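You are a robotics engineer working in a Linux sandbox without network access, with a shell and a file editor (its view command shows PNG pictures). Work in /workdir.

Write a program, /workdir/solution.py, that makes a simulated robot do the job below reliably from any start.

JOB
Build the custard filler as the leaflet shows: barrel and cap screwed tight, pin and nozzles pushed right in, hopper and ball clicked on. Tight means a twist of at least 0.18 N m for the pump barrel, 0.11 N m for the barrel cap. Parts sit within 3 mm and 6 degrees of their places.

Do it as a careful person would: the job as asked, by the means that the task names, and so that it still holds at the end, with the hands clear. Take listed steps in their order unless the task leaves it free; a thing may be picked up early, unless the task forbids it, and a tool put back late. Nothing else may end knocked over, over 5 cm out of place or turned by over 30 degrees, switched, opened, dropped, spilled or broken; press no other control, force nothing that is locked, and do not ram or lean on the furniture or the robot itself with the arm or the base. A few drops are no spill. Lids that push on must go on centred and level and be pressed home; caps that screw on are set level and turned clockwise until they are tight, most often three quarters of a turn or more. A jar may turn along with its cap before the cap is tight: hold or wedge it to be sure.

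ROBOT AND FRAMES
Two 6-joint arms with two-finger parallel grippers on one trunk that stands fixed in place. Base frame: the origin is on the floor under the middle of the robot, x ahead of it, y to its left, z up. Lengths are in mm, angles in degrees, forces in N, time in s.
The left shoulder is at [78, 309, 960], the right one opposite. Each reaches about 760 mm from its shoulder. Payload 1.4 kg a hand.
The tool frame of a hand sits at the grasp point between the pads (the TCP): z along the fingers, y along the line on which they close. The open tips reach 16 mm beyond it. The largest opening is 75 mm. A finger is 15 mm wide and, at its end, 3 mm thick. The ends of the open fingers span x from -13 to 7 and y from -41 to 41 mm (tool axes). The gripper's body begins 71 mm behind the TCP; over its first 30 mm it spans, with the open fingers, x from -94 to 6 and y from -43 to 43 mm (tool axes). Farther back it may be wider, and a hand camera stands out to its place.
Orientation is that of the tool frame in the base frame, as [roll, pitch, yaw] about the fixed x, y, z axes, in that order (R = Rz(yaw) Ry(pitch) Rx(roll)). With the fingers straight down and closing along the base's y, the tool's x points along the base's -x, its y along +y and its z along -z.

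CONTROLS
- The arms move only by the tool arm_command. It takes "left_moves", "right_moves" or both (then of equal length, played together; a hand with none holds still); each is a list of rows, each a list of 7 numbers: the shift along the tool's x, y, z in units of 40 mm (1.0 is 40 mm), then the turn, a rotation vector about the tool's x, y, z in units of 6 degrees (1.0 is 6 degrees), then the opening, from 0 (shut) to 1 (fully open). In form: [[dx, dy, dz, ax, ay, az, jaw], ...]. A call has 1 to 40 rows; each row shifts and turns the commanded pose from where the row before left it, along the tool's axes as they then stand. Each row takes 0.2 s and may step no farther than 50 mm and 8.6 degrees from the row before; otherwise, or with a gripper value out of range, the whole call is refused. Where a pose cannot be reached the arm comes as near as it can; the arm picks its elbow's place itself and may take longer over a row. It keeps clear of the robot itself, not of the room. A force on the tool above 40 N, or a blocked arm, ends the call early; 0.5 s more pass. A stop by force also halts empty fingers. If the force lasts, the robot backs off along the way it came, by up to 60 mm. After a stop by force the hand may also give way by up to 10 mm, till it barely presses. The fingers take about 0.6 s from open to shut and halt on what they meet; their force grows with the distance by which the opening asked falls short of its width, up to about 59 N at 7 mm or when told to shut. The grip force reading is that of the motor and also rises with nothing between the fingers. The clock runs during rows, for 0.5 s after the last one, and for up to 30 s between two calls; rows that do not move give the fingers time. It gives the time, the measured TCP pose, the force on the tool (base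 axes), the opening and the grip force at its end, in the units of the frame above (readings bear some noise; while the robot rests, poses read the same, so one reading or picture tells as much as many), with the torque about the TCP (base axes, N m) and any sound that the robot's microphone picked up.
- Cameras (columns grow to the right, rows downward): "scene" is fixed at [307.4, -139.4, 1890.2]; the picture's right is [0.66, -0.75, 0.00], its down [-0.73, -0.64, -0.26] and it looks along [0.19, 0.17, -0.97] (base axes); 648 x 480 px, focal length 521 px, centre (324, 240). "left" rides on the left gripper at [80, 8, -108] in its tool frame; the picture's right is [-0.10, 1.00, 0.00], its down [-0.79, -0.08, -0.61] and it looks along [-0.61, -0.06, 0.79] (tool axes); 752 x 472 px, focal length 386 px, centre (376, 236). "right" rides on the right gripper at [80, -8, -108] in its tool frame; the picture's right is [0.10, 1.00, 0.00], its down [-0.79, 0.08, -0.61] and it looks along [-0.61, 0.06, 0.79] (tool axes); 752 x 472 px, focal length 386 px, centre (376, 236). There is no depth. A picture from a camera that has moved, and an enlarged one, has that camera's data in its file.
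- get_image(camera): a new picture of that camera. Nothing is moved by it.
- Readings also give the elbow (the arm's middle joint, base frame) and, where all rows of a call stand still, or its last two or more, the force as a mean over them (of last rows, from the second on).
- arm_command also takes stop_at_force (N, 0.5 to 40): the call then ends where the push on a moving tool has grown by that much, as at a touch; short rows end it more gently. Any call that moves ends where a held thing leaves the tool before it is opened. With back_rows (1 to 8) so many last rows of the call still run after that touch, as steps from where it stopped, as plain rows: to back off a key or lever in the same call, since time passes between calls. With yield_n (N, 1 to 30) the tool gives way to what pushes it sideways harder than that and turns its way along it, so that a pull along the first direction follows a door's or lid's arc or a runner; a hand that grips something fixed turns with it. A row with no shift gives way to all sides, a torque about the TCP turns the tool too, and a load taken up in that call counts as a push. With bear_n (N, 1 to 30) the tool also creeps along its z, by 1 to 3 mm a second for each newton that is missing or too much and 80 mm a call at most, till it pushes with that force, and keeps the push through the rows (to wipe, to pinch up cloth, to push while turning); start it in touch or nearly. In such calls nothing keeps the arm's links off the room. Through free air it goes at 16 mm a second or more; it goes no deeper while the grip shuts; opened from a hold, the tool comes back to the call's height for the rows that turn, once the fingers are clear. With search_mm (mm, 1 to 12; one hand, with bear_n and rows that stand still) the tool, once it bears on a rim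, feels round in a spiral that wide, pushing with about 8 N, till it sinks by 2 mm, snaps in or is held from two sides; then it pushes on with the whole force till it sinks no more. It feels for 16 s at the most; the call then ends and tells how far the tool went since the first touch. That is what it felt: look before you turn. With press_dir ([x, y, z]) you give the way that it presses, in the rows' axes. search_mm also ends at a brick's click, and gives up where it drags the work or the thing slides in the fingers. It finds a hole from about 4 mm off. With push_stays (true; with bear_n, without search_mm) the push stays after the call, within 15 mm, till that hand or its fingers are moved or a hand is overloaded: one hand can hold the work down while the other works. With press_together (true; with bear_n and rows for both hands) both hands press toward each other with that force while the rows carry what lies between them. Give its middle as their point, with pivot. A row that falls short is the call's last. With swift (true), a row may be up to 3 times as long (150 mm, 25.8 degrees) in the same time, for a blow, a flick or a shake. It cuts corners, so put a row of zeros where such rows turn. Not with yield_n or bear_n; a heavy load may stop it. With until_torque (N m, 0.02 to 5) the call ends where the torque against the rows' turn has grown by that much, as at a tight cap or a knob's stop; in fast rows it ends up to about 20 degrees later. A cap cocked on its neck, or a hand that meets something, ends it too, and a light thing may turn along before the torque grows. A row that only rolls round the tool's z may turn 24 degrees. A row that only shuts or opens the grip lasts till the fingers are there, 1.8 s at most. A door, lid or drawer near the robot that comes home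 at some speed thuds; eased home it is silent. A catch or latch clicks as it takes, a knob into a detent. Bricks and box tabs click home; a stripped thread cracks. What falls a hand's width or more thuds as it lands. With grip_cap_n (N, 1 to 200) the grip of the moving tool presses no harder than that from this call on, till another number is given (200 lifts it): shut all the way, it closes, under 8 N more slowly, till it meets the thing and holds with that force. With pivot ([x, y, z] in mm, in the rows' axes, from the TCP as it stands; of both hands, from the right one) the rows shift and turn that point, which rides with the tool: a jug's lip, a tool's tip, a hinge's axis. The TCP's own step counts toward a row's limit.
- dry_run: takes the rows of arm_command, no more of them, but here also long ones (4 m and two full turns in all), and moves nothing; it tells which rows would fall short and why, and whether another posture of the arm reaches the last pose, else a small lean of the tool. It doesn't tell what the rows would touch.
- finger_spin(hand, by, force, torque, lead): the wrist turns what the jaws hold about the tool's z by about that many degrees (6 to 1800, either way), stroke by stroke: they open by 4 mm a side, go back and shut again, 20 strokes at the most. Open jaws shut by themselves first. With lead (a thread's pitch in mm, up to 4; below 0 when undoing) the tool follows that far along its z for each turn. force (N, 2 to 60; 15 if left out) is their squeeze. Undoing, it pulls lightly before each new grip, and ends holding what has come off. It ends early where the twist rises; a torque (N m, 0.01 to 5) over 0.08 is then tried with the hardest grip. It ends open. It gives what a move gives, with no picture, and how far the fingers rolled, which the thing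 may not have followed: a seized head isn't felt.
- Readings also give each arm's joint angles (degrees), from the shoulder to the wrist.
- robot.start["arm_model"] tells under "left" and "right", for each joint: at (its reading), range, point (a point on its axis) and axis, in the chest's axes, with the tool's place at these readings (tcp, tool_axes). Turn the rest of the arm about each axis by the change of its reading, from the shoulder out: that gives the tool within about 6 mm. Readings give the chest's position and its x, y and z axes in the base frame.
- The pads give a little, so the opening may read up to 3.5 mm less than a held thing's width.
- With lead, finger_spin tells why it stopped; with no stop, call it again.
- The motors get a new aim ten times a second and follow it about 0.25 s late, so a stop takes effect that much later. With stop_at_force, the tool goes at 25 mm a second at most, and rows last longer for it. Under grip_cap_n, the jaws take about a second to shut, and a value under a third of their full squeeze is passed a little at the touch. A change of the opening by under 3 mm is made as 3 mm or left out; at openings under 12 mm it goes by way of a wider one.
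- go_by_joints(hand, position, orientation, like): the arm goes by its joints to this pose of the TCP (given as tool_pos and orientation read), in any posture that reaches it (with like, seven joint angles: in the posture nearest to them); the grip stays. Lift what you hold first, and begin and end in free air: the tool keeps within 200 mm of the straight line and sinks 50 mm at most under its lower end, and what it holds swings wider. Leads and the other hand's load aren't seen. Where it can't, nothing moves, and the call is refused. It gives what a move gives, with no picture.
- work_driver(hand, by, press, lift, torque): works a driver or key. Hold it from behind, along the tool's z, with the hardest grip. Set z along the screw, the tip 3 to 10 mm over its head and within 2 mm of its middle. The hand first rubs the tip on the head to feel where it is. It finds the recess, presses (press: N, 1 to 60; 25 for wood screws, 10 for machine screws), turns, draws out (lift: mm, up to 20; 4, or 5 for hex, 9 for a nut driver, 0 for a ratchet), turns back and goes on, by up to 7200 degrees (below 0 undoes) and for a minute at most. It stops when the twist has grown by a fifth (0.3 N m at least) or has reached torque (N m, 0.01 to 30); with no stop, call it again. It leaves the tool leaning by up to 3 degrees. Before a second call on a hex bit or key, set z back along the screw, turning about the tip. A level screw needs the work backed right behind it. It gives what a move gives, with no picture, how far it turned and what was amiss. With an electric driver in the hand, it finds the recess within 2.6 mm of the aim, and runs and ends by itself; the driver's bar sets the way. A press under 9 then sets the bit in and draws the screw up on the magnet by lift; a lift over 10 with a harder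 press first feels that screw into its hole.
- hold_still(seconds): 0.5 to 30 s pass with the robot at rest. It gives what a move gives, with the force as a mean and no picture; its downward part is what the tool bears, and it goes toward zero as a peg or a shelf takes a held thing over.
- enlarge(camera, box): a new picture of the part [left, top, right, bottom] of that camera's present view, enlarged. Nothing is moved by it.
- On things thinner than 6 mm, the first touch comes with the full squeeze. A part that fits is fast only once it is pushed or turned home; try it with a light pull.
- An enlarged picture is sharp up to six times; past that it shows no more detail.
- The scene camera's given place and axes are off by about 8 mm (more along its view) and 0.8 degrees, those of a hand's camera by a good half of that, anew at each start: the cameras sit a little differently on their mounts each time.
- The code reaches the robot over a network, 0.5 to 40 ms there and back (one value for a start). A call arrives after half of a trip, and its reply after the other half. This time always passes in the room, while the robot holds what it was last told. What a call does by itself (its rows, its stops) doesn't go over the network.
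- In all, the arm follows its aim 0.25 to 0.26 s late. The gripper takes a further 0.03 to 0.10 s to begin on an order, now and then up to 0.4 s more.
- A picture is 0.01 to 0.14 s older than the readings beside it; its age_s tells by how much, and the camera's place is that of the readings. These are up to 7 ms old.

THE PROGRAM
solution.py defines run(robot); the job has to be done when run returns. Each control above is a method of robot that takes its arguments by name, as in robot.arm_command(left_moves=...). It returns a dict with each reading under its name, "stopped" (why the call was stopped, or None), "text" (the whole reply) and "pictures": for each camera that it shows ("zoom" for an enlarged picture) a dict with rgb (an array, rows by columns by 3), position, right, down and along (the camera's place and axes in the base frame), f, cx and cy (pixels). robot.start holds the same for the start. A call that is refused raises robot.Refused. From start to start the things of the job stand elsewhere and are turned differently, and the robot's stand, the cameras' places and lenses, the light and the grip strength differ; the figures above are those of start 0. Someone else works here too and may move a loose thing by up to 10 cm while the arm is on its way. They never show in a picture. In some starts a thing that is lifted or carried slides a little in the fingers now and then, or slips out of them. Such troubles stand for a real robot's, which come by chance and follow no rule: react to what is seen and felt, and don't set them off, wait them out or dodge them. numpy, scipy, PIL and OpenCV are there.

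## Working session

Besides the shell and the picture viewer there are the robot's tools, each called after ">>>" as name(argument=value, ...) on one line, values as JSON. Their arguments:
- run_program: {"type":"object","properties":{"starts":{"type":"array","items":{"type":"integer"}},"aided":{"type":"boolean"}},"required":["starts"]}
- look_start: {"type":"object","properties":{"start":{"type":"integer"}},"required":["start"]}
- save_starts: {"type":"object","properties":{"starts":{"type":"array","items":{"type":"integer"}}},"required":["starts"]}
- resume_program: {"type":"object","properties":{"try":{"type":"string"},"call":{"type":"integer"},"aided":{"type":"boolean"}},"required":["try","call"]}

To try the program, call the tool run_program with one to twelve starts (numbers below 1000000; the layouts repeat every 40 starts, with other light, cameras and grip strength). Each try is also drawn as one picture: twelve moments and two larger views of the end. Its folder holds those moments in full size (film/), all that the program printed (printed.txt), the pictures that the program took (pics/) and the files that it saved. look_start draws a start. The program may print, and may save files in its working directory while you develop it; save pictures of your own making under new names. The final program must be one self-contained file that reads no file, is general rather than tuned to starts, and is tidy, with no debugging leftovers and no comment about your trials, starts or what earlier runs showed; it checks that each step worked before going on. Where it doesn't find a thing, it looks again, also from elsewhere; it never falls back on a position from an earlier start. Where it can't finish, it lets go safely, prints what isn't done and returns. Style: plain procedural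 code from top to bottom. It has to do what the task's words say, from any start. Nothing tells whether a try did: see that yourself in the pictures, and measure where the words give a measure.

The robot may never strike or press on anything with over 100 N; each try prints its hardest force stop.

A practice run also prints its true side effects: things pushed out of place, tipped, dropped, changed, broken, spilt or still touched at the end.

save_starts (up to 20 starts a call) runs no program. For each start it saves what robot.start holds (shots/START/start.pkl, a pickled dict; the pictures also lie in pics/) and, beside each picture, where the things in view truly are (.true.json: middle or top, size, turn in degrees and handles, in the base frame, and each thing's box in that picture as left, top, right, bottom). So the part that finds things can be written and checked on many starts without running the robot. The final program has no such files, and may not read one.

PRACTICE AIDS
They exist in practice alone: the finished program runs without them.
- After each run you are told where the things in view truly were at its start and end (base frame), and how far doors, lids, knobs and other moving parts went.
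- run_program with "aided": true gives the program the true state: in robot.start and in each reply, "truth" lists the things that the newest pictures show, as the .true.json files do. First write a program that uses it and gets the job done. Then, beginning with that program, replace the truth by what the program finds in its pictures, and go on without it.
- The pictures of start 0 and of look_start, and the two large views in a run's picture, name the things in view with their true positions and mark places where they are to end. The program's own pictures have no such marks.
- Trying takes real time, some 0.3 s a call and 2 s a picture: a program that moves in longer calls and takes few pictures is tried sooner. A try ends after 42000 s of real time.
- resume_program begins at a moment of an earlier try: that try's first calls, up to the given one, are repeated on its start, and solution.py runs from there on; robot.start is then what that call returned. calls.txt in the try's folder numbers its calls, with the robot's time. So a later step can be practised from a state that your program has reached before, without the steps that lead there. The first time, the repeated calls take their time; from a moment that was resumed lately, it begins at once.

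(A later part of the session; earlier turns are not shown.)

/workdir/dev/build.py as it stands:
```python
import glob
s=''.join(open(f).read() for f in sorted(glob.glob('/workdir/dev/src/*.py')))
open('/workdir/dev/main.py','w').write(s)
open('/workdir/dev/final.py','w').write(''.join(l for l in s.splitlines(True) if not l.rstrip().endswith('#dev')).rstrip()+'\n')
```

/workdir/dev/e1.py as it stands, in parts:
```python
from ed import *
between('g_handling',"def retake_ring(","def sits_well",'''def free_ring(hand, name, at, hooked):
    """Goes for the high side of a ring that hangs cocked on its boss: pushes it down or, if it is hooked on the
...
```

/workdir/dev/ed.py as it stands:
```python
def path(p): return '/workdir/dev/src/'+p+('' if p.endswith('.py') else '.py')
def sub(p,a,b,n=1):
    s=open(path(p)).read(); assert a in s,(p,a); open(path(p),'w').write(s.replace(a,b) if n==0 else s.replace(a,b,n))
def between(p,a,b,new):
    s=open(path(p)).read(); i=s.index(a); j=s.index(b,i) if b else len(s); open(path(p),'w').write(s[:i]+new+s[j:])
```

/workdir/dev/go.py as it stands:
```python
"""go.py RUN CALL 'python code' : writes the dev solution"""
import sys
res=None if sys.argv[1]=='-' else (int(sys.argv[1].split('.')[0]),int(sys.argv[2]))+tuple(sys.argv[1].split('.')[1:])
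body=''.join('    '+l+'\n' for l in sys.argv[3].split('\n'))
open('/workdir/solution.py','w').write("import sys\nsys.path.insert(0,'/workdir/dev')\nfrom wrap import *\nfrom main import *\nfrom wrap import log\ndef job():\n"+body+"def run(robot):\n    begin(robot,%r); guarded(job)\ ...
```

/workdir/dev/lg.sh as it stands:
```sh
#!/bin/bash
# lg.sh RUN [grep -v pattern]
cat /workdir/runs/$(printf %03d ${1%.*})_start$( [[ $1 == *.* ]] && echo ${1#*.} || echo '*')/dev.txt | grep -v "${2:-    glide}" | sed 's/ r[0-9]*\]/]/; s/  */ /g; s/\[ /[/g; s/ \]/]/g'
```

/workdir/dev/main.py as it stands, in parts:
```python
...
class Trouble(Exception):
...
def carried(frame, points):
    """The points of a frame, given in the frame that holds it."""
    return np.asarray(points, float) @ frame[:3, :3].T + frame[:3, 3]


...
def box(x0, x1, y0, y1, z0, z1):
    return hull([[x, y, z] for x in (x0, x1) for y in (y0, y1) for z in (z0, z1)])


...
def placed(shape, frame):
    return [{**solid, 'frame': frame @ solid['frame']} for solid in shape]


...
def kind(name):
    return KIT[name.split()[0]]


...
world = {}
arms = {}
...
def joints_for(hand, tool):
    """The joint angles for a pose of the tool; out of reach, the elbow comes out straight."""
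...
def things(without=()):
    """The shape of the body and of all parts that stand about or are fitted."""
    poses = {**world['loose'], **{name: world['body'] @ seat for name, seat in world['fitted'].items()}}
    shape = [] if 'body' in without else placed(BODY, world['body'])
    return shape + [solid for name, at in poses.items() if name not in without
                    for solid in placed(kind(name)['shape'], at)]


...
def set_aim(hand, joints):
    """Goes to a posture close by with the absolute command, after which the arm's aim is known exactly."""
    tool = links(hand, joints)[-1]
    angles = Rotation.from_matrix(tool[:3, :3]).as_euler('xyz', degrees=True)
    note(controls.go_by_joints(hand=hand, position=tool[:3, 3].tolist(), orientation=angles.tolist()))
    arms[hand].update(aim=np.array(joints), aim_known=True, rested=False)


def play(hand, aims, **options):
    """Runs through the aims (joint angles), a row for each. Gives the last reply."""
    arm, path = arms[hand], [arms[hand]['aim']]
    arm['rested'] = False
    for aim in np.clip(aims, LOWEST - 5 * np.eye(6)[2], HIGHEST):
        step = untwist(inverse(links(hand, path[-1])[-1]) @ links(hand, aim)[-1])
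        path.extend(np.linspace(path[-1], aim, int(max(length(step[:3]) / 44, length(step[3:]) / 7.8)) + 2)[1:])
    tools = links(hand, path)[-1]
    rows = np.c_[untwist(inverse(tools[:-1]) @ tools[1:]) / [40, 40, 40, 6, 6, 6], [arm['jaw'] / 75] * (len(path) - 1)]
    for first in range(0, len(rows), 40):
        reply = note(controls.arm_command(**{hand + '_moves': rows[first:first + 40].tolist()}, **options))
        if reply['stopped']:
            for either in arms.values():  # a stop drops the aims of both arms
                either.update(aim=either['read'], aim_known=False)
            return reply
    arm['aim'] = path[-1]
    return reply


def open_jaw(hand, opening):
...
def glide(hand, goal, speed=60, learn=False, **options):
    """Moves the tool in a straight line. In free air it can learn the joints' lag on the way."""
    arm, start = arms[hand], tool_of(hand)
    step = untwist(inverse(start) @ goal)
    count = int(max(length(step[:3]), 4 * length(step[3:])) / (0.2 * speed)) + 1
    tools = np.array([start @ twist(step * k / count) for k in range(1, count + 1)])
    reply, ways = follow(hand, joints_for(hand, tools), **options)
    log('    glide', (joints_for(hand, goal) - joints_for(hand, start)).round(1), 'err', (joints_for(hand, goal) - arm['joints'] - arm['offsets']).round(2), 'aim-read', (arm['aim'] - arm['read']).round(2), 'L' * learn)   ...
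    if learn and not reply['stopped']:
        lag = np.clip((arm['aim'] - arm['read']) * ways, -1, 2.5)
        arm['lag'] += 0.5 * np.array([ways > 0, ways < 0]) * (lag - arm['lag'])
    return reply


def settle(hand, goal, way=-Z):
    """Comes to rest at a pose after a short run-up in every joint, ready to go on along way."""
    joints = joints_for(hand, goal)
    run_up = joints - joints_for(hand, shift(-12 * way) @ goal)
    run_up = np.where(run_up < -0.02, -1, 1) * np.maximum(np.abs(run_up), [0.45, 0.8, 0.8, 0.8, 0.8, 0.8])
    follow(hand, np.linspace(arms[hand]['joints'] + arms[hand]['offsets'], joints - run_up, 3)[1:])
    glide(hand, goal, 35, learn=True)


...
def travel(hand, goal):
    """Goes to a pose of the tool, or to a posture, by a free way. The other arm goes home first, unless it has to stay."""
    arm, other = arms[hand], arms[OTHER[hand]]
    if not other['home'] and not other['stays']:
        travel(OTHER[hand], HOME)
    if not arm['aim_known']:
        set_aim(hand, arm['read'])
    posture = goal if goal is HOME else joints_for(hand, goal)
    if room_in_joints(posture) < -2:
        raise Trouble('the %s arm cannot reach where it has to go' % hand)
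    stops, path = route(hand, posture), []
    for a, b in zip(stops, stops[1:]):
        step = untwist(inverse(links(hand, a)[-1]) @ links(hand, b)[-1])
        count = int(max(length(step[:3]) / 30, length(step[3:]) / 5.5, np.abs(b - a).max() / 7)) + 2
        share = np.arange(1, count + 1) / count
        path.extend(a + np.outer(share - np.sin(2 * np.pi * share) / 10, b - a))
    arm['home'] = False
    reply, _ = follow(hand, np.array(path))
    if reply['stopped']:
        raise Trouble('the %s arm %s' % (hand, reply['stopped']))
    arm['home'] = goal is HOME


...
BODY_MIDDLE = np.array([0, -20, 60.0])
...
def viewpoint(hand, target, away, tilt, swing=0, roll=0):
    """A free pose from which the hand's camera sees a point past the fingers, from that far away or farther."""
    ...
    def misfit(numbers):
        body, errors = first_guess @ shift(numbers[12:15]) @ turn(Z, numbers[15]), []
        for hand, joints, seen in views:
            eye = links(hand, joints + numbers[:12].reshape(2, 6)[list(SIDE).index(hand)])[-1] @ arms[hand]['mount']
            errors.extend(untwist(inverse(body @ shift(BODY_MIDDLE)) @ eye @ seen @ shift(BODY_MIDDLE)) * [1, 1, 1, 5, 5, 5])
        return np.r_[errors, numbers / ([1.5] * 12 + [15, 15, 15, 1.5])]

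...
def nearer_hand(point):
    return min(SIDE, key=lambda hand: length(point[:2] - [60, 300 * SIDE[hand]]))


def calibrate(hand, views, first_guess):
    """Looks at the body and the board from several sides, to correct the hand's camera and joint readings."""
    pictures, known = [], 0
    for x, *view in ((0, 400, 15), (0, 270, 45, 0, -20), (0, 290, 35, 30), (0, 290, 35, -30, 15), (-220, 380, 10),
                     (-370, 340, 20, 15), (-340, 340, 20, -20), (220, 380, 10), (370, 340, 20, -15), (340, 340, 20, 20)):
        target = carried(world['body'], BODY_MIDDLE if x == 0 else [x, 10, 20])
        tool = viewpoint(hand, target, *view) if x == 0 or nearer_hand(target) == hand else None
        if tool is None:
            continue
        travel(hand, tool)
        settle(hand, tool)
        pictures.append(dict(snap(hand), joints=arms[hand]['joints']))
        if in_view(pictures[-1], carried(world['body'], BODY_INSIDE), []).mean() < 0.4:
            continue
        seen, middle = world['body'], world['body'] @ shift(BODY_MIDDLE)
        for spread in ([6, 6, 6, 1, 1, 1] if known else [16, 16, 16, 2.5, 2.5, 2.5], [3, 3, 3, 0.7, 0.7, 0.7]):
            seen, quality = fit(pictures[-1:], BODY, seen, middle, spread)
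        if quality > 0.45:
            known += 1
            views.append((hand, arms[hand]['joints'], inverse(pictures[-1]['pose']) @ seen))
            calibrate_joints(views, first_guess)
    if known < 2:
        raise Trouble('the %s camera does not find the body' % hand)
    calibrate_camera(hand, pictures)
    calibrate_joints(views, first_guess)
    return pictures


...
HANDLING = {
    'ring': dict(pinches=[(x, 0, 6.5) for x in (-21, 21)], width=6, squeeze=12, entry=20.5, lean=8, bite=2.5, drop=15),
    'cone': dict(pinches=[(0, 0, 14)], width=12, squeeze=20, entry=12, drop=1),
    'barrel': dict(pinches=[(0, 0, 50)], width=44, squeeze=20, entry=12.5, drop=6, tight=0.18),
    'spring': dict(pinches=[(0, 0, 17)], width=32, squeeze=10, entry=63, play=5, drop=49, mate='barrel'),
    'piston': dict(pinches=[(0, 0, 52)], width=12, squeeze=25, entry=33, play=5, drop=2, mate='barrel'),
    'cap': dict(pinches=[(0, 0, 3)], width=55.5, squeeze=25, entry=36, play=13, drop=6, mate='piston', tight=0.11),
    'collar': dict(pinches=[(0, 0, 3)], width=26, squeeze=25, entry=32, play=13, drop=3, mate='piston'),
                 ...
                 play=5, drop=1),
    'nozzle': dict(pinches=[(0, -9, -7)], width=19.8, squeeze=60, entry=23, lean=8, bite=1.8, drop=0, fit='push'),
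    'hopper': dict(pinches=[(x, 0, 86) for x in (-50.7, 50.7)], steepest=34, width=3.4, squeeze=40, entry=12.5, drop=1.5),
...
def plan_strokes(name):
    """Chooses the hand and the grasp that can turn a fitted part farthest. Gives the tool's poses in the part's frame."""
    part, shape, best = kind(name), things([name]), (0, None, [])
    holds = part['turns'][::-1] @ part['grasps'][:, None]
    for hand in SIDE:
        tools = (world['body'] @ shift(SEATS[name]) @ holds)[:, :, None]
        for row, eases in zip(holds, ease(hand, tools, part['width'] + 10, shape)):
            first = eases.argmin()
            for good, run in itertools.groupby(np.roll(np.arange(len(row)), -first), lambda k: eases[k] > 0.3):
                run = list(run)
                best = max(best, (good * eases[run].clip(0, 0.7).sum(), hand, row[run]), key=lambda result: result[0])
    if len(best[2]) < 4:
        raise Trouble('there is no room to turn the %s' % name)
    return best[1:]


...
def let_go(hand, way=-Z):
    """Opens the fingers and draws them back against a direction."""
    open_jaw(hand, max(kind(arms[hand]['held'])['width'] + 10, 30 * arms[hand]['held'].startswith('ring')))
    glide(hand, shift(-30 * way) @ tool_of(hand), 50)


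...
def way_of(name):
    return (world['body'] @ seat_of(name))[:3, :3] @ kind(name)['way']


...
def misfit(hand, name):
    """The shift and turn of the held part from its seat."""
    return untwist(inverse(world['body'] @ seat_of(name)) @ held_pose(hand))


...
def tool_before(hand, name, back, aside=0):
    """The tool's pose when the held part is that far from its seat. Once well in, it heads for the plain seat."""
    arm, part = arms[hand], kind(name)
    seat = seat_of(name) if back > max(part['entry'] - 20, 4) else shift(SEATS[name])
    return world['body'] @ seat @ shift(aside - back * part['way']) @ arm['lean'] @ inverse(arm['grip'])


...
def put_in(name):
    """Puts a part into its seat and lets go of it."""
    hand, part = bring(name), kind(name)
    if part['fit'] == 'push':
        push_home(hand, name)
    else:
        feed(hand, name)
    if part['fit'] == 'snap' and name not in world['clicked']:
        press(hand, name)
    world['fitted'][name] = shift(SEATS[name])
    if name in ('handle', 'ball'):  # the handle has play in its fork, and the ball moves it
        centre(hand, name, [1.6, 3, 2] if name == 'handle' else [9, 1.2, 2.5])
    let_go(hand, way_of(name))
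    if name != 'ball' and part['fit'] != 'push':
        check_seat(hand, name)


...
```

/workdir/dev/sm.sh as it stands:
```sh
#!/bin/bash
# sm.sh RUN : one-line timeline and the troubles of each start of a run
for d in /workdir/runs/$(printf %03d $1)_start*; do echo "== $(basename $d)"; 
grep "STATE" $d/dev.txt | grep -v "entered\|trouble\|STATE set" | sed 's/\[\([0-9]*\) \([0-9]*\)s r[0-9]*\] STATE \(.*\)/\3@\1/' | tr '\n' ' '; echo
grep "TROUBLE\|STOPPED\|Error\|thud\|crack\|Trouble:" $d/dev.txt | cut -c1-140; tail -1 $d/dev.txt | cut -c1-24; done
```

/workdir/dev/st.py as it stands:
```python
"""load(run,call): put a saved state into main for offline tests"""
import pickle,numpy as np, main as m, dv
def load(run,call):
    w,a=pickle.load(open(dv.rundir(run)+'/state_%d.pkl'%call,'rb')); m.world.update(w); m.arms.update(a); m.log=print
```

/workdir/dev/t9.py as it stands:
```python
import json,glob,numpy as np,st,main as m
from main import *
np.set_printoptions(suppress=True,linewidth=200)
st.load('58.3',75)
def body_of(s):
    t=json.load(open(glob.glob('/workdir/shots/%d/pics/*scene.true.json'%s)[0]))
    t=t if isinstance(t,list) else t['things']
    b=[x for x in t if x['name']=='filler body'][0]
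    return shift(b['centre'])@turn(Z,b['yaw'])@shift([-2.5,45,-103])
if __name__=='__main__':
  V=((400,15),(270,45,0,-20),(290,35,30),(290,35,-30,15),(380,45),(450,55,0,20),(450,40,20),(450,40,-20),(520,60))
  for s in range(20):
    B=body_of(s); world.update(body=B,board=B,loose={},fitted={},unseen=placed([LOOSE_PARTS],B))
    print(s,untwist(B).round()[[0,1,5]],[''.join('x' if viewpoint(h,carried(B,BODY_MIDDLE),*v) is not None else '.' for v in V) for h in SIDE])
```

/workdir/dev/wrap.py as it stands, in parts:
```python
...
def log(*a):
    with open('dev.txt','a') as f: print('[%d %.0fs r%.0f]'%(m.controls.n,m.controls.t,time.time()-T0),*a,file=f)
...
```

```bash
cd /workdir/dev; python3 - <<'E'
from ed import *
# aim drift
sub('d_arm',"""        if reply['stopped']:
            for either in arms.values():  # a stop drops the aims of both arms
                either.update(aim=either['read'], aim_known=False)
            return reply
    arm['aim'] = path[-1]
    return reply
""","""        if reply['stopped']:
            for either in arms.values():  # a stop drops the aims of both arms
                either.update(aim=either['read'], aim_known=False)
            return reply
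        arm['aim_known'] &= 'out of reach' not in reply['text']
    arm['aim'] = path[-1]
    return reply
""")
sub('d_arm',"""def play(hand, aims, **options):""","""def on_aim(hand):
    \"\"\"In free air: whether the arm follows its aim as it should.\"\"\"
    return arms[hand]['aim_known'] and np.abs(arms[hand]['aim'] - arms[hand]['read']).max() < 3.5


def play(hand, aims, **options):""")
sub('d_arm',"if learn and not reply['stopped']:","if learn and on_aim(hand):")
sub('d_arm',"""    joints = joints_for(hand, goal)
    run_up =""","""    if not on_aim(hand):
        log('RESYNC', (arms[hand]['aim'] - arms[hand]['read']).round(1))  #dev
        set_aim(hand, arms[hand]['read'])
    joints = joints_for(hand, goal)
    run_up =""")
sub('d_arm',"""    if not arm['aim_known']:
        set_aim(hand, arm['read'])
    posture =""","""    if not on_aim(hand):
        log('RESYNC', (arm['aim'] - arm['read']).round(1))  #dev
        set_aim(hand, arm['read'])
    posture =""")
# strokes
sub('f_planning',"""    part, shape, best = kind(name), things([name]), (0, None, [])
""","""    post = placed([box(-24, 21, -25, 25, 61, 215)], world['body'])  # with a margin, since the body turns if it is brushed
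    part, shape, best = kind(name), things([name]) + post, (0, None, [])
""")
sub('f_planning',"bite=2.5","bite=1.8")
# calibrate
between('e_looking',"    pictures, known = [], 0\n","        if tool is None:","""    pictures, known = [], 0
    for x, *view in ((0, 400, 15), (0, 270, 45, 0, -20), (0, 290, 35, 30), (0, 290, 35, -30, 15), (0, 380, 45),
                     (0, 450, 55, 0, 20), (0, 450, 40, -20), (-220, 380, 10), (-370, 340, 20, 15), (-340, 340, 20, -20),
                     (220, 380, 10), (370, 340, 20, -15), (340, 340, 20, 20)):
        target = carried(world['body'], BODY_MIDDLE if x == 0 else [x, 10, 20])
        tool = viewpoint(hand, target, *view) if (known < 4 if x == 0 else nearer_hand(target) == hand) else None
""")
sub('e_looking',"    if known < 2:\n","    if not views:\n")
E
python3 build.py; cat > t10.py <<'E'
import st,numpy as np,main as m
from main import *
from t9 import body_of
st.load('58.3',518)
for s in (3,4,7,10,17,19):
    B=body_of(s); world.update(body=B,board=B)
    out=[]
    for name in ('cap','barrel'):
        keep=dict(world['fitted'])
        if name=='barrel': world['fitted']={k:v for k,v in keep.items() if k not in('cap','piston','spring')}
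        hand,holds=plan_strokes(name); world['fitted']=keep
        out.append((name,hand,len(holds),round(np.degrees(np.arccos(-holds[0][2,2])))))
    print(s,out)
E
python3 t10.py
```

```text
3 [('cap', 'right', 15, 54), ('barrel', 'right', 15, 54)]
4 [('cap', 'right', 17, 54), ('barrel', 'right', 17, 54)]
7 [('cap', 'right', 14, 54), ('barrel', 'right', 15, 54)]
10 [('cap', 'right', 16, 54), ('barrel', 'right', 16, 54)]
17 [('cap', 'right', 16, 54), ('barrel', 'right', 16, 54)]
19 [('cap', 'right', 16, 54), ('barrel', 'right', 16, 54)]
```

```bash
cd /workdir/dev; python3 - <<'E'
from ed import *
sub('f_planning',"'barrel': dict(pinches=[(0, 0, 50)], width=44,","'barrel': dict(pinches=[(0, 0, 50)], steepest=46, width=44,")
sub('f_planning',"""'cap': dict(pinches=[(0, 0, 3)], width=55.5, squeeze=25, entry=36, play=13, drop=6, mate='piston', tight=0.11),""","""'cap': dict(pinches=[(0, 0, 3)], steepest=46, width=55.5, squeeze=25, entry=36, play=13, drop=6, mate='piston',
                tight=0.11),""")
E
python3 build.py; python3 t10.py; grep -h "grasp barrel\|grasp cap" /workdir/runs/05[5-8]*/dev.txt | cut -d']' -f2 | sort | uniq -c
```

```text
3 [('cap', 'right', 12, 46), ('barrel', 'right', 12, 46)]
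4 [('cap', 'right', 16, 46), ('barrel', 'right', 16, 46)]
7 [('cap', 'right', 12, 46), ('barrel', 'right', 12, 46)]
10 [('cap', 'right', 14, 46), ('barrel', 'right', 15, 46)]
17 [('cap', 'right', 15, 46), ('barrel', 'right', 15, 46)]
19 [('cap', 'right', 14, 46), ('barrel', 'right', 14, 46)]
      1    grasp barrel left tilt 50 1.15 0.86
      1    grasp barrel left tilt 50 1.15 0.87
      2    grasp barrel left tilt 50 1.15 0.91
      1    grasp cap left tilt 42 1.1 0.57
      1    grasp cap left tilt 42 1.1 0.59
      1    grasp cap left tilt 46 0.66 0.73
      1    grasp cap left tilt 46 0.7 0.78
      1    grasp cap left tilt 46 0.92 0.83
      1    grasp cap left tilt 46 0.93 0.83
      2    grasp cap left tilt 46 0.97 0.83
      1    grasp cap left tilt 46 0.99 0.83
      1    grasp cap left tilt 46 1.02 0.83
      1    grasp cap left tilt 46 1.04 0.83
```

```bash
cd /workdir/dev; python3 - <<'E'
from ed import *
sub('f_planning',"'barrel': dict(pinches=[(0, 0, 50)], steepest=46, width=44,","'barrel': dict(pinches=[(0, 0, 50)], width=44,")
sub('f_planning',"""'cap': dict(pinches=[(0, 0, 3)], steepest=46, width=55.5, squeeze=25, entry=36, play=13, drop=6, mate='piston',
                tight=0.11),""","""'cap': dict(pinches=[(0, 0, 3)], width=55.5, squeeze=25, entry=36, play=13, drop=6, mate='piston', tight=0.11),""")
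sub('g_handling',"""    let_go(hand, way_of(name))
    if name != 'ball'""","""    if name.startswith('ring'):  # the inner finger has to come free of the boss before it opens
        glide(hand, tool_before(hand, name, 18), 15)
        log('lifted', misfit(hand, name).round(1))  #dev
    let_go(hand, way_of(name))
    if name != 'ball'""")
E
python3 build.py; python3 go.py - 0 "m.world['done']=[]
try:
    get_ready(); save('ready'); build()
finally:
    stand_back()"; cat ../solution.py
```

```text
import sys
sys.path.insert(0,'/workdir/dev')
from wrap import *
from main import *
from wrap import log
def job():
    m.world['done']=[]
    try:
        get_ready(); save('ready'); build()
    finally:
        stand_back()
def run(robot):
    begin(robot,None); guarded(job)
```

>>> run_program(starts=[17,6,7,10], aided=true)

```text
start 17: the program ran to its end; ended at 1642 s after 1433 calls; force stops 0; side effects: none; picture: runs/059_start17/film.png
truly, at the start (base frame, mm): filler body middle [376.0, -328.0, 855.0], turned -135.0 degrees; valve cone middle [490.0, -92.0, 764.0], turned -135.0 degrees; seal ring middle [603.0, 21.0, 763.0], turned -135.0 degrees; valve cone middle [448.0, -135.0, 764.0], turned -135.0 degrees; seal ring middle [543.0, -39.0, 763.0], turned -135.0 degrees; return spring middle [275.0, -499.0, 767.0], turned -135.0 degrees; piston middle [532.0, -177.0, 788.0], turned -135.0 degrees; dose collar middle [226.0, -549.0, 759.0], turned -135.0 degrees; pump handle middle [208.0, -687.0, 776.0], turned -135.0 degrees; pivot pin middle [97.0, -541.0, 772.0], turned -135.0 degrees; drip catcher middle [315.0, -581.0, 761.0], turned -135.0 degrees; filling nozzle middle [197.0, -436.0, 772.0], turned -135.0 degrees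; filling nozzle middle [148.0, -486.0, 772.0], turned -135.0 degrees; hopper top middle [625.0, -240.0, 767.0], turned -135.0 degrees; pump barrel middle [659.0, -49.0, 789.0], turned -135.0 degrees; barrel cap middle [596.0, -113.0, 761.0], turned -135.0 degrees
truly, at the end (base frame, mm): filler body middle [375.0, -327.0, 855.0], turned -135.0 degrees; seal ring middle [466.0, -301.0, 818.0], turned 169.0 degrees; valve cone middle [465.0, -300.0, 834.0], turned 135.0 degrees; seal ring middle [360.0, -407.0, 818.0], turned 138.0 degrees; return spring middle [358.0, -407.0, 849.0], turned -109.0 degrees; piston middle [359.0, -407.0, 900.0], turned -177.0 degrees; dose collar middle [359.0, -407.0, 912.0], turned -165.0 degrees; pump handle middle [368.0, -399.0, 953.0], turned -134.0 degrees; pivot pin middle [98.0, -540.0, 772.0], turned -135.0 degrees; drip catcher middle [314.0, -580.0, 761.0], turned -135.0 degrees; filling nozzle middle [197.0, -436.0, 772.0], turned -135.0 degrees; filling nozzle middle [148.0, -486.0, 772.0], turned -135.0 degrees; hopper top middle [625.0, -240.0, 767.0], turned -135.0 degrees; pump barrel middle [360.0, -407.0, 859.0], turned -129.0 degrees; barrel cap middle [360.0, -407.0, 896.0], turned -153.0 degrees; ball grip middle [173.0, -602.0, 767.0], turned -135.0 degrees

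    get_ready(); save('ready'); build()
                                ~~~~~^^
  File "/workdir/dev/main.py", line 1803, in build
    raise Trouble(trouble)
main.Trouble: the pin cannot be taken up

start 6: the program ran to its end; ended at 1061 s after 814 calls; force stops 0; side effects: none; picture: runs/059_start6/film.png
truly, at the start (base frame, mm): filler body middle [493.0, 42.0, 855.0], turned -89.0 degrees; valve cone middle [405.0, 288.0, 764.0], turned -89.0 degrees; seal ring middle [403.0, 448.0, 763.0], turned -89.0 degrees; valve cone middle [406.0, 228.0, 764.0], turned -89.0 degrees; seal ring middle [404.0, 363.0, 763.0], turned -89.0 degrees; return spring middle [546.0, -150.0, 767.0], turned -89.0 degrees; piston middle [496.0, 260.0, 788.0], turned -89.0 degrees; dose collar middle [546.0, -220.0, 759.0], turned -89.0 degrees; pump handle middle [633.0, -329.0, 776.0], turned -89.0 degrees; pivot pin middle [450.0, -306.0, 772.0], turned -89.0 degrees; drip catcher middle [631.0, -179.0, 761.0], turned -89.0 degrees; filling nozzle middle [446.0, -161.0, 772.0], turned -89.0 degrees; filling nozzle middle [447.0, -231.0, 772.0], turned -89.0 degrees; hopper top middle [605.0, 281.0, 767.0], turned -89.0 degrees; pump barrel middle [494.0, 440.0, 789.0], turned -89.0 degrees; barrel cap middle [495.0, 350.0, 761.0], turned -89.0 degrees
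truly, at the end (base frame, mm): filler body middle [494.0, 42.0, 855.0], turned -89.0 degrees; valve cone middle [406.0, 288.0, 764.0], turned -89.0 degrees; seal ring middle [404.0, 448.0, 763.0], turned -89.0 degrees; valve cone middle [406.0, 228.0, 764.0], turned -89.0 degrees; seal ring middle [539.0, 125.0, 818.0], turned -142.0 degrees; return spring middle [546.0, -150.0, 767.0], turned -89.0 degrees; piston middle [496.0, 259.0, 788.0], turned -89.0 degrees; dose collar middle [547.0, -220.0, 759.0], turned -89.0 degrees; pump handle middle [633.0, -329.0, 776.0], turned -89.0 degrees; pivot pin middle [451.0, -305.0, 772.0], turned -89.0 degrees; drip catcher middle [631.0, -179.0, 761.0], turned -89.0 degrees; filling nozzle middle [446.0, -161.0, 772.0], turned -89.0 degrees; filling nozzle middle [447.0, -231.0, 772.0], turned -89.0 degrees; hopper top middle [606.0, 281.0, 767.0], turned -89.0 degrees; pump barrel middle [494.0, 439.0, 789.0], turned -89.0 degrees; barrel cap middle [495.0, 349.0, 761.0], turned -89.0 degrees
  get_ready(); save('ready'); build()
                                ~~~~~^^
  File "/workdir/dev/main.py", line 1803, in build
    raise Trouble(trouble)
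main.Trouble: the ring 1 cannot be taken up

start 7: the program ran to its end; ended at 921 s after 661 calls; force stops 0; side effects: none; picture: runs/059_start7/film.png
truly, at the start (base frame, mm): filler body middle [512.0, -61.0, 855.0], turned -90.0 degrees; valve cone middle [425.0, 186.0, 764.0], turned -90.0 degrees; seal ring middle [424.0, 346.0, 763.0], turned -90.0 degrees; valve cone middle [425.0, 126.0, 764.0], turned -90.0 degrees; seal ring middle [424.0, 261.0, 763.0], turned -90.0 degrees; return spring middle [563.0, -253.0, 767.0], turned -90.0 degrees; piston middle [515.0, 156.0, 788.0], turned -90.0 degrees; dose collar middle [563.0, -323.0, 759.0], turned -90.0 degrees; pump handle middle [649.0, -433.0, 776.0], turned -90.0 degrees; pivot pin middle [467.0, -409.0, 772.0], turned -90.0 degrees; drip catcher middle [648.0, -283.0, 761.0], turned -90.0 degrees; filling nozzle middle [463.0, -264.0, 772.0], turned -90.0 degrees; filling nozzle middle [463.0, -334.0, 772.0], turned -90.0 degrees; hopper top middle [625.0, 177.0, 767.0], turned -90.0 degrees; pump barrel middle [514.0, 336.0, 789.0], turned -90.0 degrees; barrel cap middle [514.0, 246.0, 761.0], turned -90.0 degrees
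truly, at the end (base frame, mm): filler body middle [512.0, -61.0, 855.0], turned -90.0 degrees; valve cone middle [558.0, -128.0, 834.0], turned -125.0 degrees; seal ring middle [557.0, -127.0, 818.0], turned -165.0 degrees; valve cone middle [556.0, 22.0, 834.0], turned -113.0 degrees; seal ring middle [556.0, 22.0, 818.0], turned -153.0 degrees; return spring middle [559.0, -126.0, 902.0], turned -60.0 degrees; piston middle [515.0, 157.0, 788.0], turned -90.0 degrees; dose collar middle [564.0, -323.0, 759.0], turned -90.0 degrees; pump handle middle [649.0, -433.0, 776.0], turned -90.0 degrees; pivot pin middle [467.0, -408.0, 772.0], turned -90.0 degrees; drip catcher middle [648.0, -283.0, 761.0], turned -90.0 degrees; filling nozzle middle [463.0, -264.0, 772.0], turned -90.0 degrees; filling nozzle middle [464.0, -334.0, 772.0], turned -90.0 degrees; hopper top middle [625.0, 177.0, 767.0], turned -90.0 degrees; pump barrel middle [557.0, -128.0, 859.0], turned -85.0 degrees; barrel cap middle [514.0, 247.0, 761.0], turned -90.0 degrees
kages/numpy/_core/_methods.py", line 43, in _amax
    return umr_maximum(a, axis, None, out, keepdims, initial, where)
ValueError: zero-size array to reduction operation maximum which has no identity

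start 10: the program ran to its end; ended at 1294 s after 942 calls; force stops 0; side effects: none; picture: runs/059_start10/film.png
truly, at the start (base frame, mm): filler body middle [461.0, -15.0, 855.0], turned -91.0 degrees; valve cone middle [380.0, 234.0, 764.0], turned -91.0 degrees; seal ring middle [383.0, 394.0, 763.0], turned -91.0 degrees; valve cone middle [379.0, 174.0, 764.0], turned -91.0 degrees; seal ring middle [381.0, 309.0, 763.0], turned -91.0 degrees; return spring middle [508.0, -208.0, 767.0], turned -91.0 degrees; piston middle [470.0, 203.0, 788.0], turned -91.0 degrees; dose collar middle [507.0, -278.0, 759.0], turned -91.0 degrees; pump handle middle [590.0, -390.0, 776.0], turned -91.0 degrees; pivot pin middle [408.0, -361.0, 772.0], turned -91.0 degrees; drip catcher middle [592.0, -239.0, 761.0], turned -91.0 degrees; filling nozzle middle [408.0, -216.0, 772.0], turned -91.0 degrees; filling nozzle middle [406.0, -286.0, 772.0], turned -91.0 degrees; hopper top middle [580.0, 221.0, 767.0], turned -91.0 degrees; pump barrel middle [472.0, 383.0, 789.0], turned -91.0 degrees; barrel cap middle [471.0, 293.0, 761.0], turned -91.0 degrees
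truly, at the end (base frame, mm): filler body middle [461.0, -15.0, 855.0], turned -91.0 degrees; valve cone middle [507.0, 68.0, 834.0], turned -13.0 degrees; seal ring middle [505.0, -82.0, 818.0], turned -62.0 degrees; valve cone middle [505.0, -82.0, 834.0], turned -83.0 degrees; seal ring middle [508.0, 67.0, 818.0], turned -171.0 degrees; return spring middle [505.0, -85.0, 849.0], turned -71.0 degrees; piston middle [505.0, -83.0, 900.0], turned -117.0 degrees; dose collar middle [505.0, -84.0, 912.0], turned -74.0 degrees; pump handle middle [506.0, -71.0, 953.0], turned -90.0 degrees; pivot pin middle [466.0, -13.0, 946.0], turned -90.0 degrees; drip catcher middle [592.0, -239.0, 761.0], turned -91.0 degrees; filling nozzle middle [408.0, -216.0, 772.0], turned -91.0 degrees; filling nozzle middle [406.0, -286.0, 772.0], turned -91.0 degrees; hopper top middle [580.0, 221.0, 767.0], turned -91.0 degrees; pump barrel middle [505.0, -83.0, 859.0], turned -75.0 degrees; barrel cap middle [505.0, -83.0, 896.0], turned -141.0 degrees
ady(); save('ready'); build()
                                ~~~~~^^
  File "/workdir/dev/main.py", line 1803, in build
    raise Trouble(trouble)
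main.Trouble: there is no free way for the left arm
```

```bash
cd /workdir/dev; ./sm.sh 59
```

```text
== 059_start10
ready@75 ring 1@123 ring 2@167 cone 1@210 cone 2@248 barrel@406 spring@477 piston@528 cap@686 collar@736 handle@792 
[445 637s r1215] TROUBLE the spring has left the fingers
[852 1148s r2549] TROUBLE there is no free way for the left arm
[886 1187s r2683] TROUBLE there is no free way for the left arm
[924 1239s r2779] TROUBLE there is no free way for the left arm
[928 1251s r2828] TROUBLE there is no free way for the left arm
[932 1264s r2902] TROUBLE there is no free way for the left arm
[936 1276s r2973] TROUBLE there is no free way for the left arm
main.Trouble: there is no free way for the left arm
main.Trouble: there is no free way for the left arm

== 059_start17
ready@70 ring 1@152 ring 2@192 cone 1@228 cone 2@265 barrel@418 spring@457 piston@496 cap@663 collar@701 handle@753 
[629 865s r1905] STOPPED stopped in row 9 (right hand): the held thing left the tool; the commanded pose is now the measured one
[638 878s r1939] STOPPED stopped in row 9 (right hand): the held thing left the tool; the commanded pose is now the measured one
[860 1108s r2355] TROUBLE the pin cannot be taken up
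[973 1214s r2478] TROUBLE the pin cannot be taken up
[1087 1320s r2604] TROUBLE the pin cannot be taken up
[1201 1425s r2707] TROUBLE the pin cannot be taken up
[1315 1530s r2793] TROUBLE the pin cannot be taken up
[1429 1635s r2906] TROUBLE the pin cannot be taken up
main.Trouble: the pin cannot be taken up
main.Trouble: the pin cannot be taken up

== 059_start6
ready@75 
[195 284s r477] TROUBLE the ring 1 does not sit right
[225 327s r557] STOPPED stopped in row 3 (left hand): the held thing left the tool; the commanded pose is now the measured one
[244 349s r603] STOPPED stopped in row 5 (left hand): the held thing left the tool; the commanded pose is now the measured one
[295 414s r705] STOPPED stopped in row 3 (left hand): the held thing left the tool; the commanded pose is now the measured one
[314 435s r729] STOPPED stopped in row 4 (left hand): the held thing left the tool; the commanded pose is now the measured one
[319 440s r736] TROUBLE the ring 1 cannot be taken up
[349 484s r793] STOPPED stopped in row 4 (left hand): the held thing left the tool; the commanded pose is now the measured one
[368 505s r831] STOPPED stopped in row 3 (left hand): the held thing left the tool; the commanded pose is now the measured one
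[387 528s r876] STOPPED stopped in row 5 (left hand): the held thing left the tool; the commanded pose is now the measured one
[406 551s r922] STOPPED stopped in row 3 (left hand): the held thing left the tool; the commanded pose is now the measured one
[443 598s r1023] STOPPED stopped in row 4 (left hand): the held thing left the tool; the commanded pose is now the measured one
[448 603s r1037] TROUBLE the ring 1 cannot be taken up
[464 625s r1080] STOPPED stopped in row 3 (left hand): the held thing left the tool; the commanded pose is now the measured one
[483 647s r1128] STOPPED stopped in row 3 (left hand): the held thing left the tool; the commanded pose is now the measured one
[520 698s r1251] STOPPED stopped in row 4 (left hand): the held thing left the tool; the commanded pose is now the measured one
[539 718s r1300] STOPPED stopped in row 4 (left hand): the held thing left the tool; the commanded pose is now the measured one
[558 741s r1352] STOPPED stopped in row 4 (left hand): the held thing left the tool; the commanded pose is now the measured one
[578 765s r1395] TROUBLE the ring 1 cannot be taken up
[593 783s r1426] STOPPED stopped in row 2 (left hand): the held thing left the tool; the commanded pose is now the measured one
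[609 803s r1471] STOPPED stopped in row 4 (left hand): the held thing left the tool; the commanded pose is now the measured one
[656 858s r1596] STOPPED stopped in row 5 (left hand): the held thing left the tool; the commanded pose is now the measured one
[690 904s r1691] TROUBLE the ring 1 cannot be taken up
[734 960s r1783] STOPPED stopped in row 3 (left hand): the held thing left the tool; the commanded pose is now the measured one
[753 982s r1830] STOPPED stopped in row 5 (left hand): the held thing left the tool; the commanded pose is now the measured one
[786 1023s r1914] STOPPED stopped in row 4 (left hand): the held thing left the tool; the commanded pose is now the measured one
[810 1053s r1988] TROUBLE the ring 1 cannot be taken up
main.Trouble: the ring 1 cannot be taken up
main.Trouble: the ring 1 cannot be taken up

== 059_start7
ready@75 ring 1@166 ring 2@232 cone 1@279 cone 2@322 barrel@556 
[159 244s r413] TROUBLE the ring 1 does not sit right
[648 897s r1850] TROUBLE the spring does not sit right
ValueError: zero-size array to reduction operation maximum which has no identity
```

```bash
cd /workdir/dev; ./lg.sh 59.6 "    glide\|trim\|  fit\|search" | sed -n '/STATE ready/,/\[319 /p' | cut -c1-150 | head -90
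```

```text
[75 114s] STATE ready
[75 114s] grasp ring 1 left tilt 26 1.14 1.08
[87 157s] pick miss [1.4 0.8 0.8 -0.2 0.2 0.2]
[88 159s] gap 4.8 for 6 [1.7 1.4 1.5 -0.3 0. 0.2]
[95 167s] look ring 1 [5.5 -47.9 61.4 0.3 0.1 -0.4] verr [0.1 -0.3 0.1]
[101 172s] look ring 1 [0.3 -0.5 31.2 1.2 8.3 0.3] verr [-0.3 -0. -0.2]
[103 175s] dip 0 [1.5 -0.7 17.6 0.4 8.3 0.1]
[104 177s] wipe [-1.1 0.9 16.3 1.2 7.2 -0.4]
[105 179s] straight [-0.4 0.5 16.5 0.7 -0.4 -0.6]
[108 180s] look ring 1 [-0.3 1.6 14.5 1.3 2.8 -0.8] verr [0.7 1.1 -0.8]
[108 180s] STATE entered ring 1
[109 182s] lifted [1.4 -0.7 20.3 0.1 0.2 -0.6]
[114 186s] look ring 1 
[114 186s] SEATED ring 1 0.77 [0.1 0.7 11.7 16. 1.6 0.] verr [-0.1 -0.9 0.2]
[119 191s] look ring 1 
[119 191s] SEATED ring 1 0.8 [-0.1 0.4 12. 15.8 1.9 0.] verr [-0.3 -1.2 0.6]
[124 201s] look ring 1 
[130 206s] look ring 1 
[135 211s] look ring 1 
[135 211s] SEATED ring 1 0.8 [1.5 -0.1 9.9 -9.1 -11.9 -0.] verr [0.3 -0.8 -0.5]
[140 218s] look ring 1 
[140 218s] SEATED ring 1 0.78 [0.4 -0.3 10.7 -8.7 -12. -0.] verr [-0.8 -1.1 0.2]
[145 227s] look ring 1 
[151 232s] look ring 1 
[156 236s] look ring 1 
[156 236s] SEATED ring 1 0.78 [-0. -1. 10.5 -7.8 -11.3 -0.] verr [-1.2 -1.9 1.]
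[161 241s] look ring 1 
[161 241s] SEATED ring 1 0.78 [0.5 -0.3 10.2 -7.9 -11.4 -0.] verr [-0.6 -1.1 0.7]
[166 251s] look ring 1 
[172 256s] look ring 1 
[177 260s] look ring 1 
[177 260s] SEATED ring 1 0.77 [-1.2 -0.5 8.2 1.9 13. 0.] verr [-0.5 -1.1 0.8]
[182 265s] look ring 1 
[182 265s] SEATED ring 1 0.75 [-0.6 0.4 7.8 1.9 12.8 -0.] verr [0.1 -0.2 0.4]
[187 275s] look ring 1 
[193 280s] look ring 1 
[195 284s] TROUBLE the ring 1 does not sit right
[195 284s] STATE trouble
[198 288s] grasp ring 1 left tilt 46 0.95 1.09
[209 302s] pick miss [-5.2 -2.4 -3.7 0.5 -0.3 -0.1]
[210 305s] gap 9.6 for 6 [-5.5 -9.3 -3.1 2. -1.1 -0.8]
[212 307s] grasp ring 1 left tilt 18 0.59 0.68
[223 324s] pick miss [-3.6 -3. -10.3 0.8 -0.7 -0.2]
[224 326s] gap 6.3 for 6 [-4.5 -5.8 -11.3 1.4 -1. -0.4]
[225 327s] STOPPED stopped in row 3 (left hand): the held thing left the tool; the commanded pose is now the measured one
[230 332s] grasp ring 1 left tilt 18 0.54 0.68
[231 334s] RESYNC [-0. 0.5 -0.9 0.6 -0.7 0.7]
[242 346s] pick miss [-2.4 -0.1 -10.5 -0.1 -0.1 0.]
[243 348s] gap 6.6 for 6 [-3.4 -4.2 -11. 0.8 -0.5 0.1]
[244 349s] STOPPED stopped in row 5 (left hand): the held thing left the tool; the commanded pose is now the measured one
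[249 355s] grasp ring 1 left tilt 18 0.57 0.68
[250 356s] RESYNC [0.1 -0.7 -0.8 0.4 -0.8 0.1]
[261 367s] pick miss [-5.7 -0.7 -11. -0.2 -0.7 0.1]
[262 369s] gap 0.0 for 6 [-8.8 -5.2 -12.9 1. -1.8 0.3]
[264 371s] grasp ring 1 left tilt 18 0.57 0.68
[275 385s] pick miss [-3.9 -1.9 -10.6 0.6 -0. 0.]
[276 391s] gap 5.4 for 6 [-4.4 -6.5 -11.8 1.5 -0.6 -0.]
[282 397s] grasp ring 1 left tilt 18 0.53 0.68
[293 410s] pick miss [-4.7 0.1 -10.8 -0. -0.3 -0.]
[294 413s] gap 5.1 for 6 [-5.4 -4.2 -12. 1. -0.7 0.2]
[295 414s] STOPPED stopped in row 3 (left hand): the held thing left the tool; the commanded pose is now the measured one
[300 419s] grasp ring 1 left tilt 18 0.54 0.68
[301 420s] RESYNC [0.2 -0.7 -0.4 -0. -0.6 0.3]
[312 431s] pick miss [-1.6 0. -10.5 0.1 0.3 -0.2]
[313 433s] gap 5.7 for 6 [-1.8 -4.5 -11.5 1.4 0.1 -0.8]
[314 435s] STOPPED stopped in row 4 (left hand): the held thing left the tool; the commanded pose is now the measured one
[319 440s] TROUBLE the ring 1 cannot be taken up
```

```bash
cd /workdir/dev; for s in 7 10 17; do echo == $s; ./lg.sh 59.$s "    glide\|trim\|  fit\|search" | sed -n '/STATE ready/,/STATE ring 2/p' | grep -v "look\|pick\|STATE\|gap" | cut -c1-130; done
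```

```text
== 7
[75 116s] grasp ring 1 left tilt 38 1.14 1.08
[108 184s] dip 0 [0.1 -1.2 15.2 3. 7.7 0.2]
[109 185s] wipe [-1.3 1.3 16.1 4. 6.6 -0.5]
[110 187s] straight [-0.9 0.1 15.2 0. 0.4 -0.4]
[114 191s] lifted [0.1 0.9 16. -0. 0.1 -0.4]
[119 194s] SEATED ring 1 0.78 [0.3 0.1 11.7 4.7 23.6 -0.7] verr [0.4 1.7 0.]
[124 199s] SEATED ring 1 0.59 [1.1 0.7 11.3 4.7 23.3 0.1] verr [1.2 2.4 -0.4]
[140 219s] SEATED ring 1 0.74 [0. -0.8 12.2 -19.2 2.9 -0.4] verr [-0.3 0.6 0.6]
[145 224s] SEATED ring 1 0.73 [0.4 -0.2 11.8 -19.3 2.9 0.] verr [0.1 1.2 0.3]
[159 244s] TROUBLE the ring 1 does not sit right
[166 250s] SEATED ring 1 0.74 [0.4 0.5 -0.2 0. 0.1 -0.] verr [0.9 1.5 -0.5]
[166 250s] TRUTH body [512.0, -61.0, 855.0] -90.0 0 [('seal ring', [-80, -1, 66], -63, 0)]
[166 250s] grasp ring 2 left tilt 50 0.83 0.69
[200 302s] dip 0 [-1.7 0.4 15.5 -2.3 -7.2 1.3]
[201 303s] wipe [1. -0.4 14.7 -2.7 -6.4 0.6]
[202 305s] straight [0.7 -0.2 16.2 0.4 0.6 0.6]
[206 309s] lifted [0.1 0.2 18.3 -0.1 0.3 -0.]
[211 312s] SEATED ring 2 0.77 [-0.5 0.1 8.4 -0.2 9.2 -0.] verr [0.7 0.2 0.1]
[216 318s] SEATED ring 2 0.76 [-0.1 0.5 8.1 -0.3 9. -0.] verr [1.1 0.5 -0.2]
[232 338s] SEATED ring 2 0.78 [-0.7 0.5 0.4 0.3 -0. -0.] verr [-0.2 0.5 0.1]
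[232 338s] TRUTH body [512.0, -61.0, 855.0] -90.0 0 [('seal ring', [70, 0, 66], -74, 0), ('seal ring', [-80, -1, 66], -63, 0)]
== 10
[75 114s] grasp ring 1 left tilt 26 1.15 1.08
[112 186s] dip 0 [1. -1. 16.8 0.8 8.3 -0.3]
[113 188s] wipe [-1.5 0.4 12.7 2. 7.2 -0.6]
[114 190s] straight [-0.4 1.5 12.9 0.2 -0.6 -0.2]
[118 193s] lifted [0.1 -0.4 16.7 0. -0.1 -0.2]
[123 197s] SEATED ring 1 0.74 [0.6 1. 0.3 0.2 -0.1 -0.] verr [0.9 0.4 -0.]
[123 197s] TRUTH body [461.0, -15.0, 855.0] -91.0 0 [('seal ring', [-80, 1, 66], -80, 0)]
[123 197s] grasp ring 2 left tilt 46 1.11 1.05
[156 240s] dip 0 [-2.8 -0.6 18.4 -1.1 -7.5 0.4]
[157 242s] wipe [2.3 0.4 15.9 -1.2 -7.7 0.5]
[158 244s] straight [1.6 0.2 13.1 0.1 -0.1 0.3]
[162 247s] lifted [-1. -0.9 13.8 -0.5 0.4 -0.2]
[167 250s] SEATED ring 2 0.75 [-0.4 0.8 0.4 0.4 0. -0.] verr [0.9 0.6 0.1]
[167 250s] TRUTH body [461.0, -15.0, 855.0] -91.0 0 [('seal ring', [69, 0, 66], 29, 0), ('seal ring', [-80, 1, 66], -80, 0)]
== 17
[70 109s] grasp ring 1 right tilt 46 1.07 1.11
[112 186s] dip 0 [2.2 -1. 17.2 -1.5 6.6 0.2]
[113 188s] wipe [-1.3 -1.2 16.7 -0.7 6.8 -0.3]
[114 190s] straight [-0.2 -0.9 18. 0.7 -0.6 -0.7]
[118 193s] feed 14 [-0.2 -1.4 17.5 0.2 0.4 -0.8] [-4. 0.2 2.7]
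[119 194s] feed 14 [-0.2 -0.9 17.6 0.2 0.3 -0.7] [-6.9 1.7 5.6]
[120 195s] feed 14 [0.1 -0.7 17.5 0.3 0.3 -0.6] [-3.4 2.8 8.5]
[121 196s] feed 14 [0.1 -0.6 17.9 0.2 0.2 -0.4] [-5.1 2.5 5.6]
[122 197s] feed 14 [0.1 -0.6 17.7 0.2 0.2 -0.4] [-4.7 1. 6.]
[123 198s] feed 14 [0.1 -0.6 17.7 0.2 0.2 -0.4] [-4.11 2.04 6.16]
[124 199s] feed 14 [0.1 -0.6 17.8 0.2 0.2 -0.4] [-4.29 1.89 6.16]
[125 200s] feed 14 [0.1 -0.6 17.8 0.2 0.2 -0.4] [-4.12 2. 6.34]
[126 201s] lifted [0.2 -0.4 19.9 -0. -0.2 -0.2]
[131 204s] SEATED ring 1 0.76 [-0.1 -0.4 9. -13.1 -4.3 -0.] verr [-0.2 1. 0.6]
[136 210s] SEATED ring 1 0.76 [-0.4 -0.4 9.1 -13.3 -4.2 -0.] verr [-0.4 1. 0.6]
[152 230s] SEATED ring 1 0.75 [1. -0.2 1.6 -0.2 0.5 0.] verr [1.3 0.3 1.3]
[152 230s] TRUTH body [376.0, -328.0, 855.0] -135.0 0 [('seal ring', [-80, 0, 66], 302, 0)]
[152 230s] grasp ring 2 right tilt 26 1.09 1.12
[181 268s] dip 0 [0.2 -0.3 15.7 -3.5 -9.3 0.3]
[182 270s] wipe [1.3 0.7 16.9 -1.3 -6.6 0.4]
[183 272s] straight [1. 1.2 18. 1.1 0.7 0.5]
[187 276s] lifted [0.3 -0.3 18.7 0.2 0.3 0.]
[192 279s] SEATED ring 2 0.76 [0.5 0.4 0.4 0.7 0.2 0.] verr [0.2 0.1 0.1]
[192 279s] TRUTH body [376.0, -328.0, 855.0] -135.0 0 [('seal ring', [-80, 0, 66], 302, 0), ('seal ring', [70, 0, 66], 284, 0)]
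```

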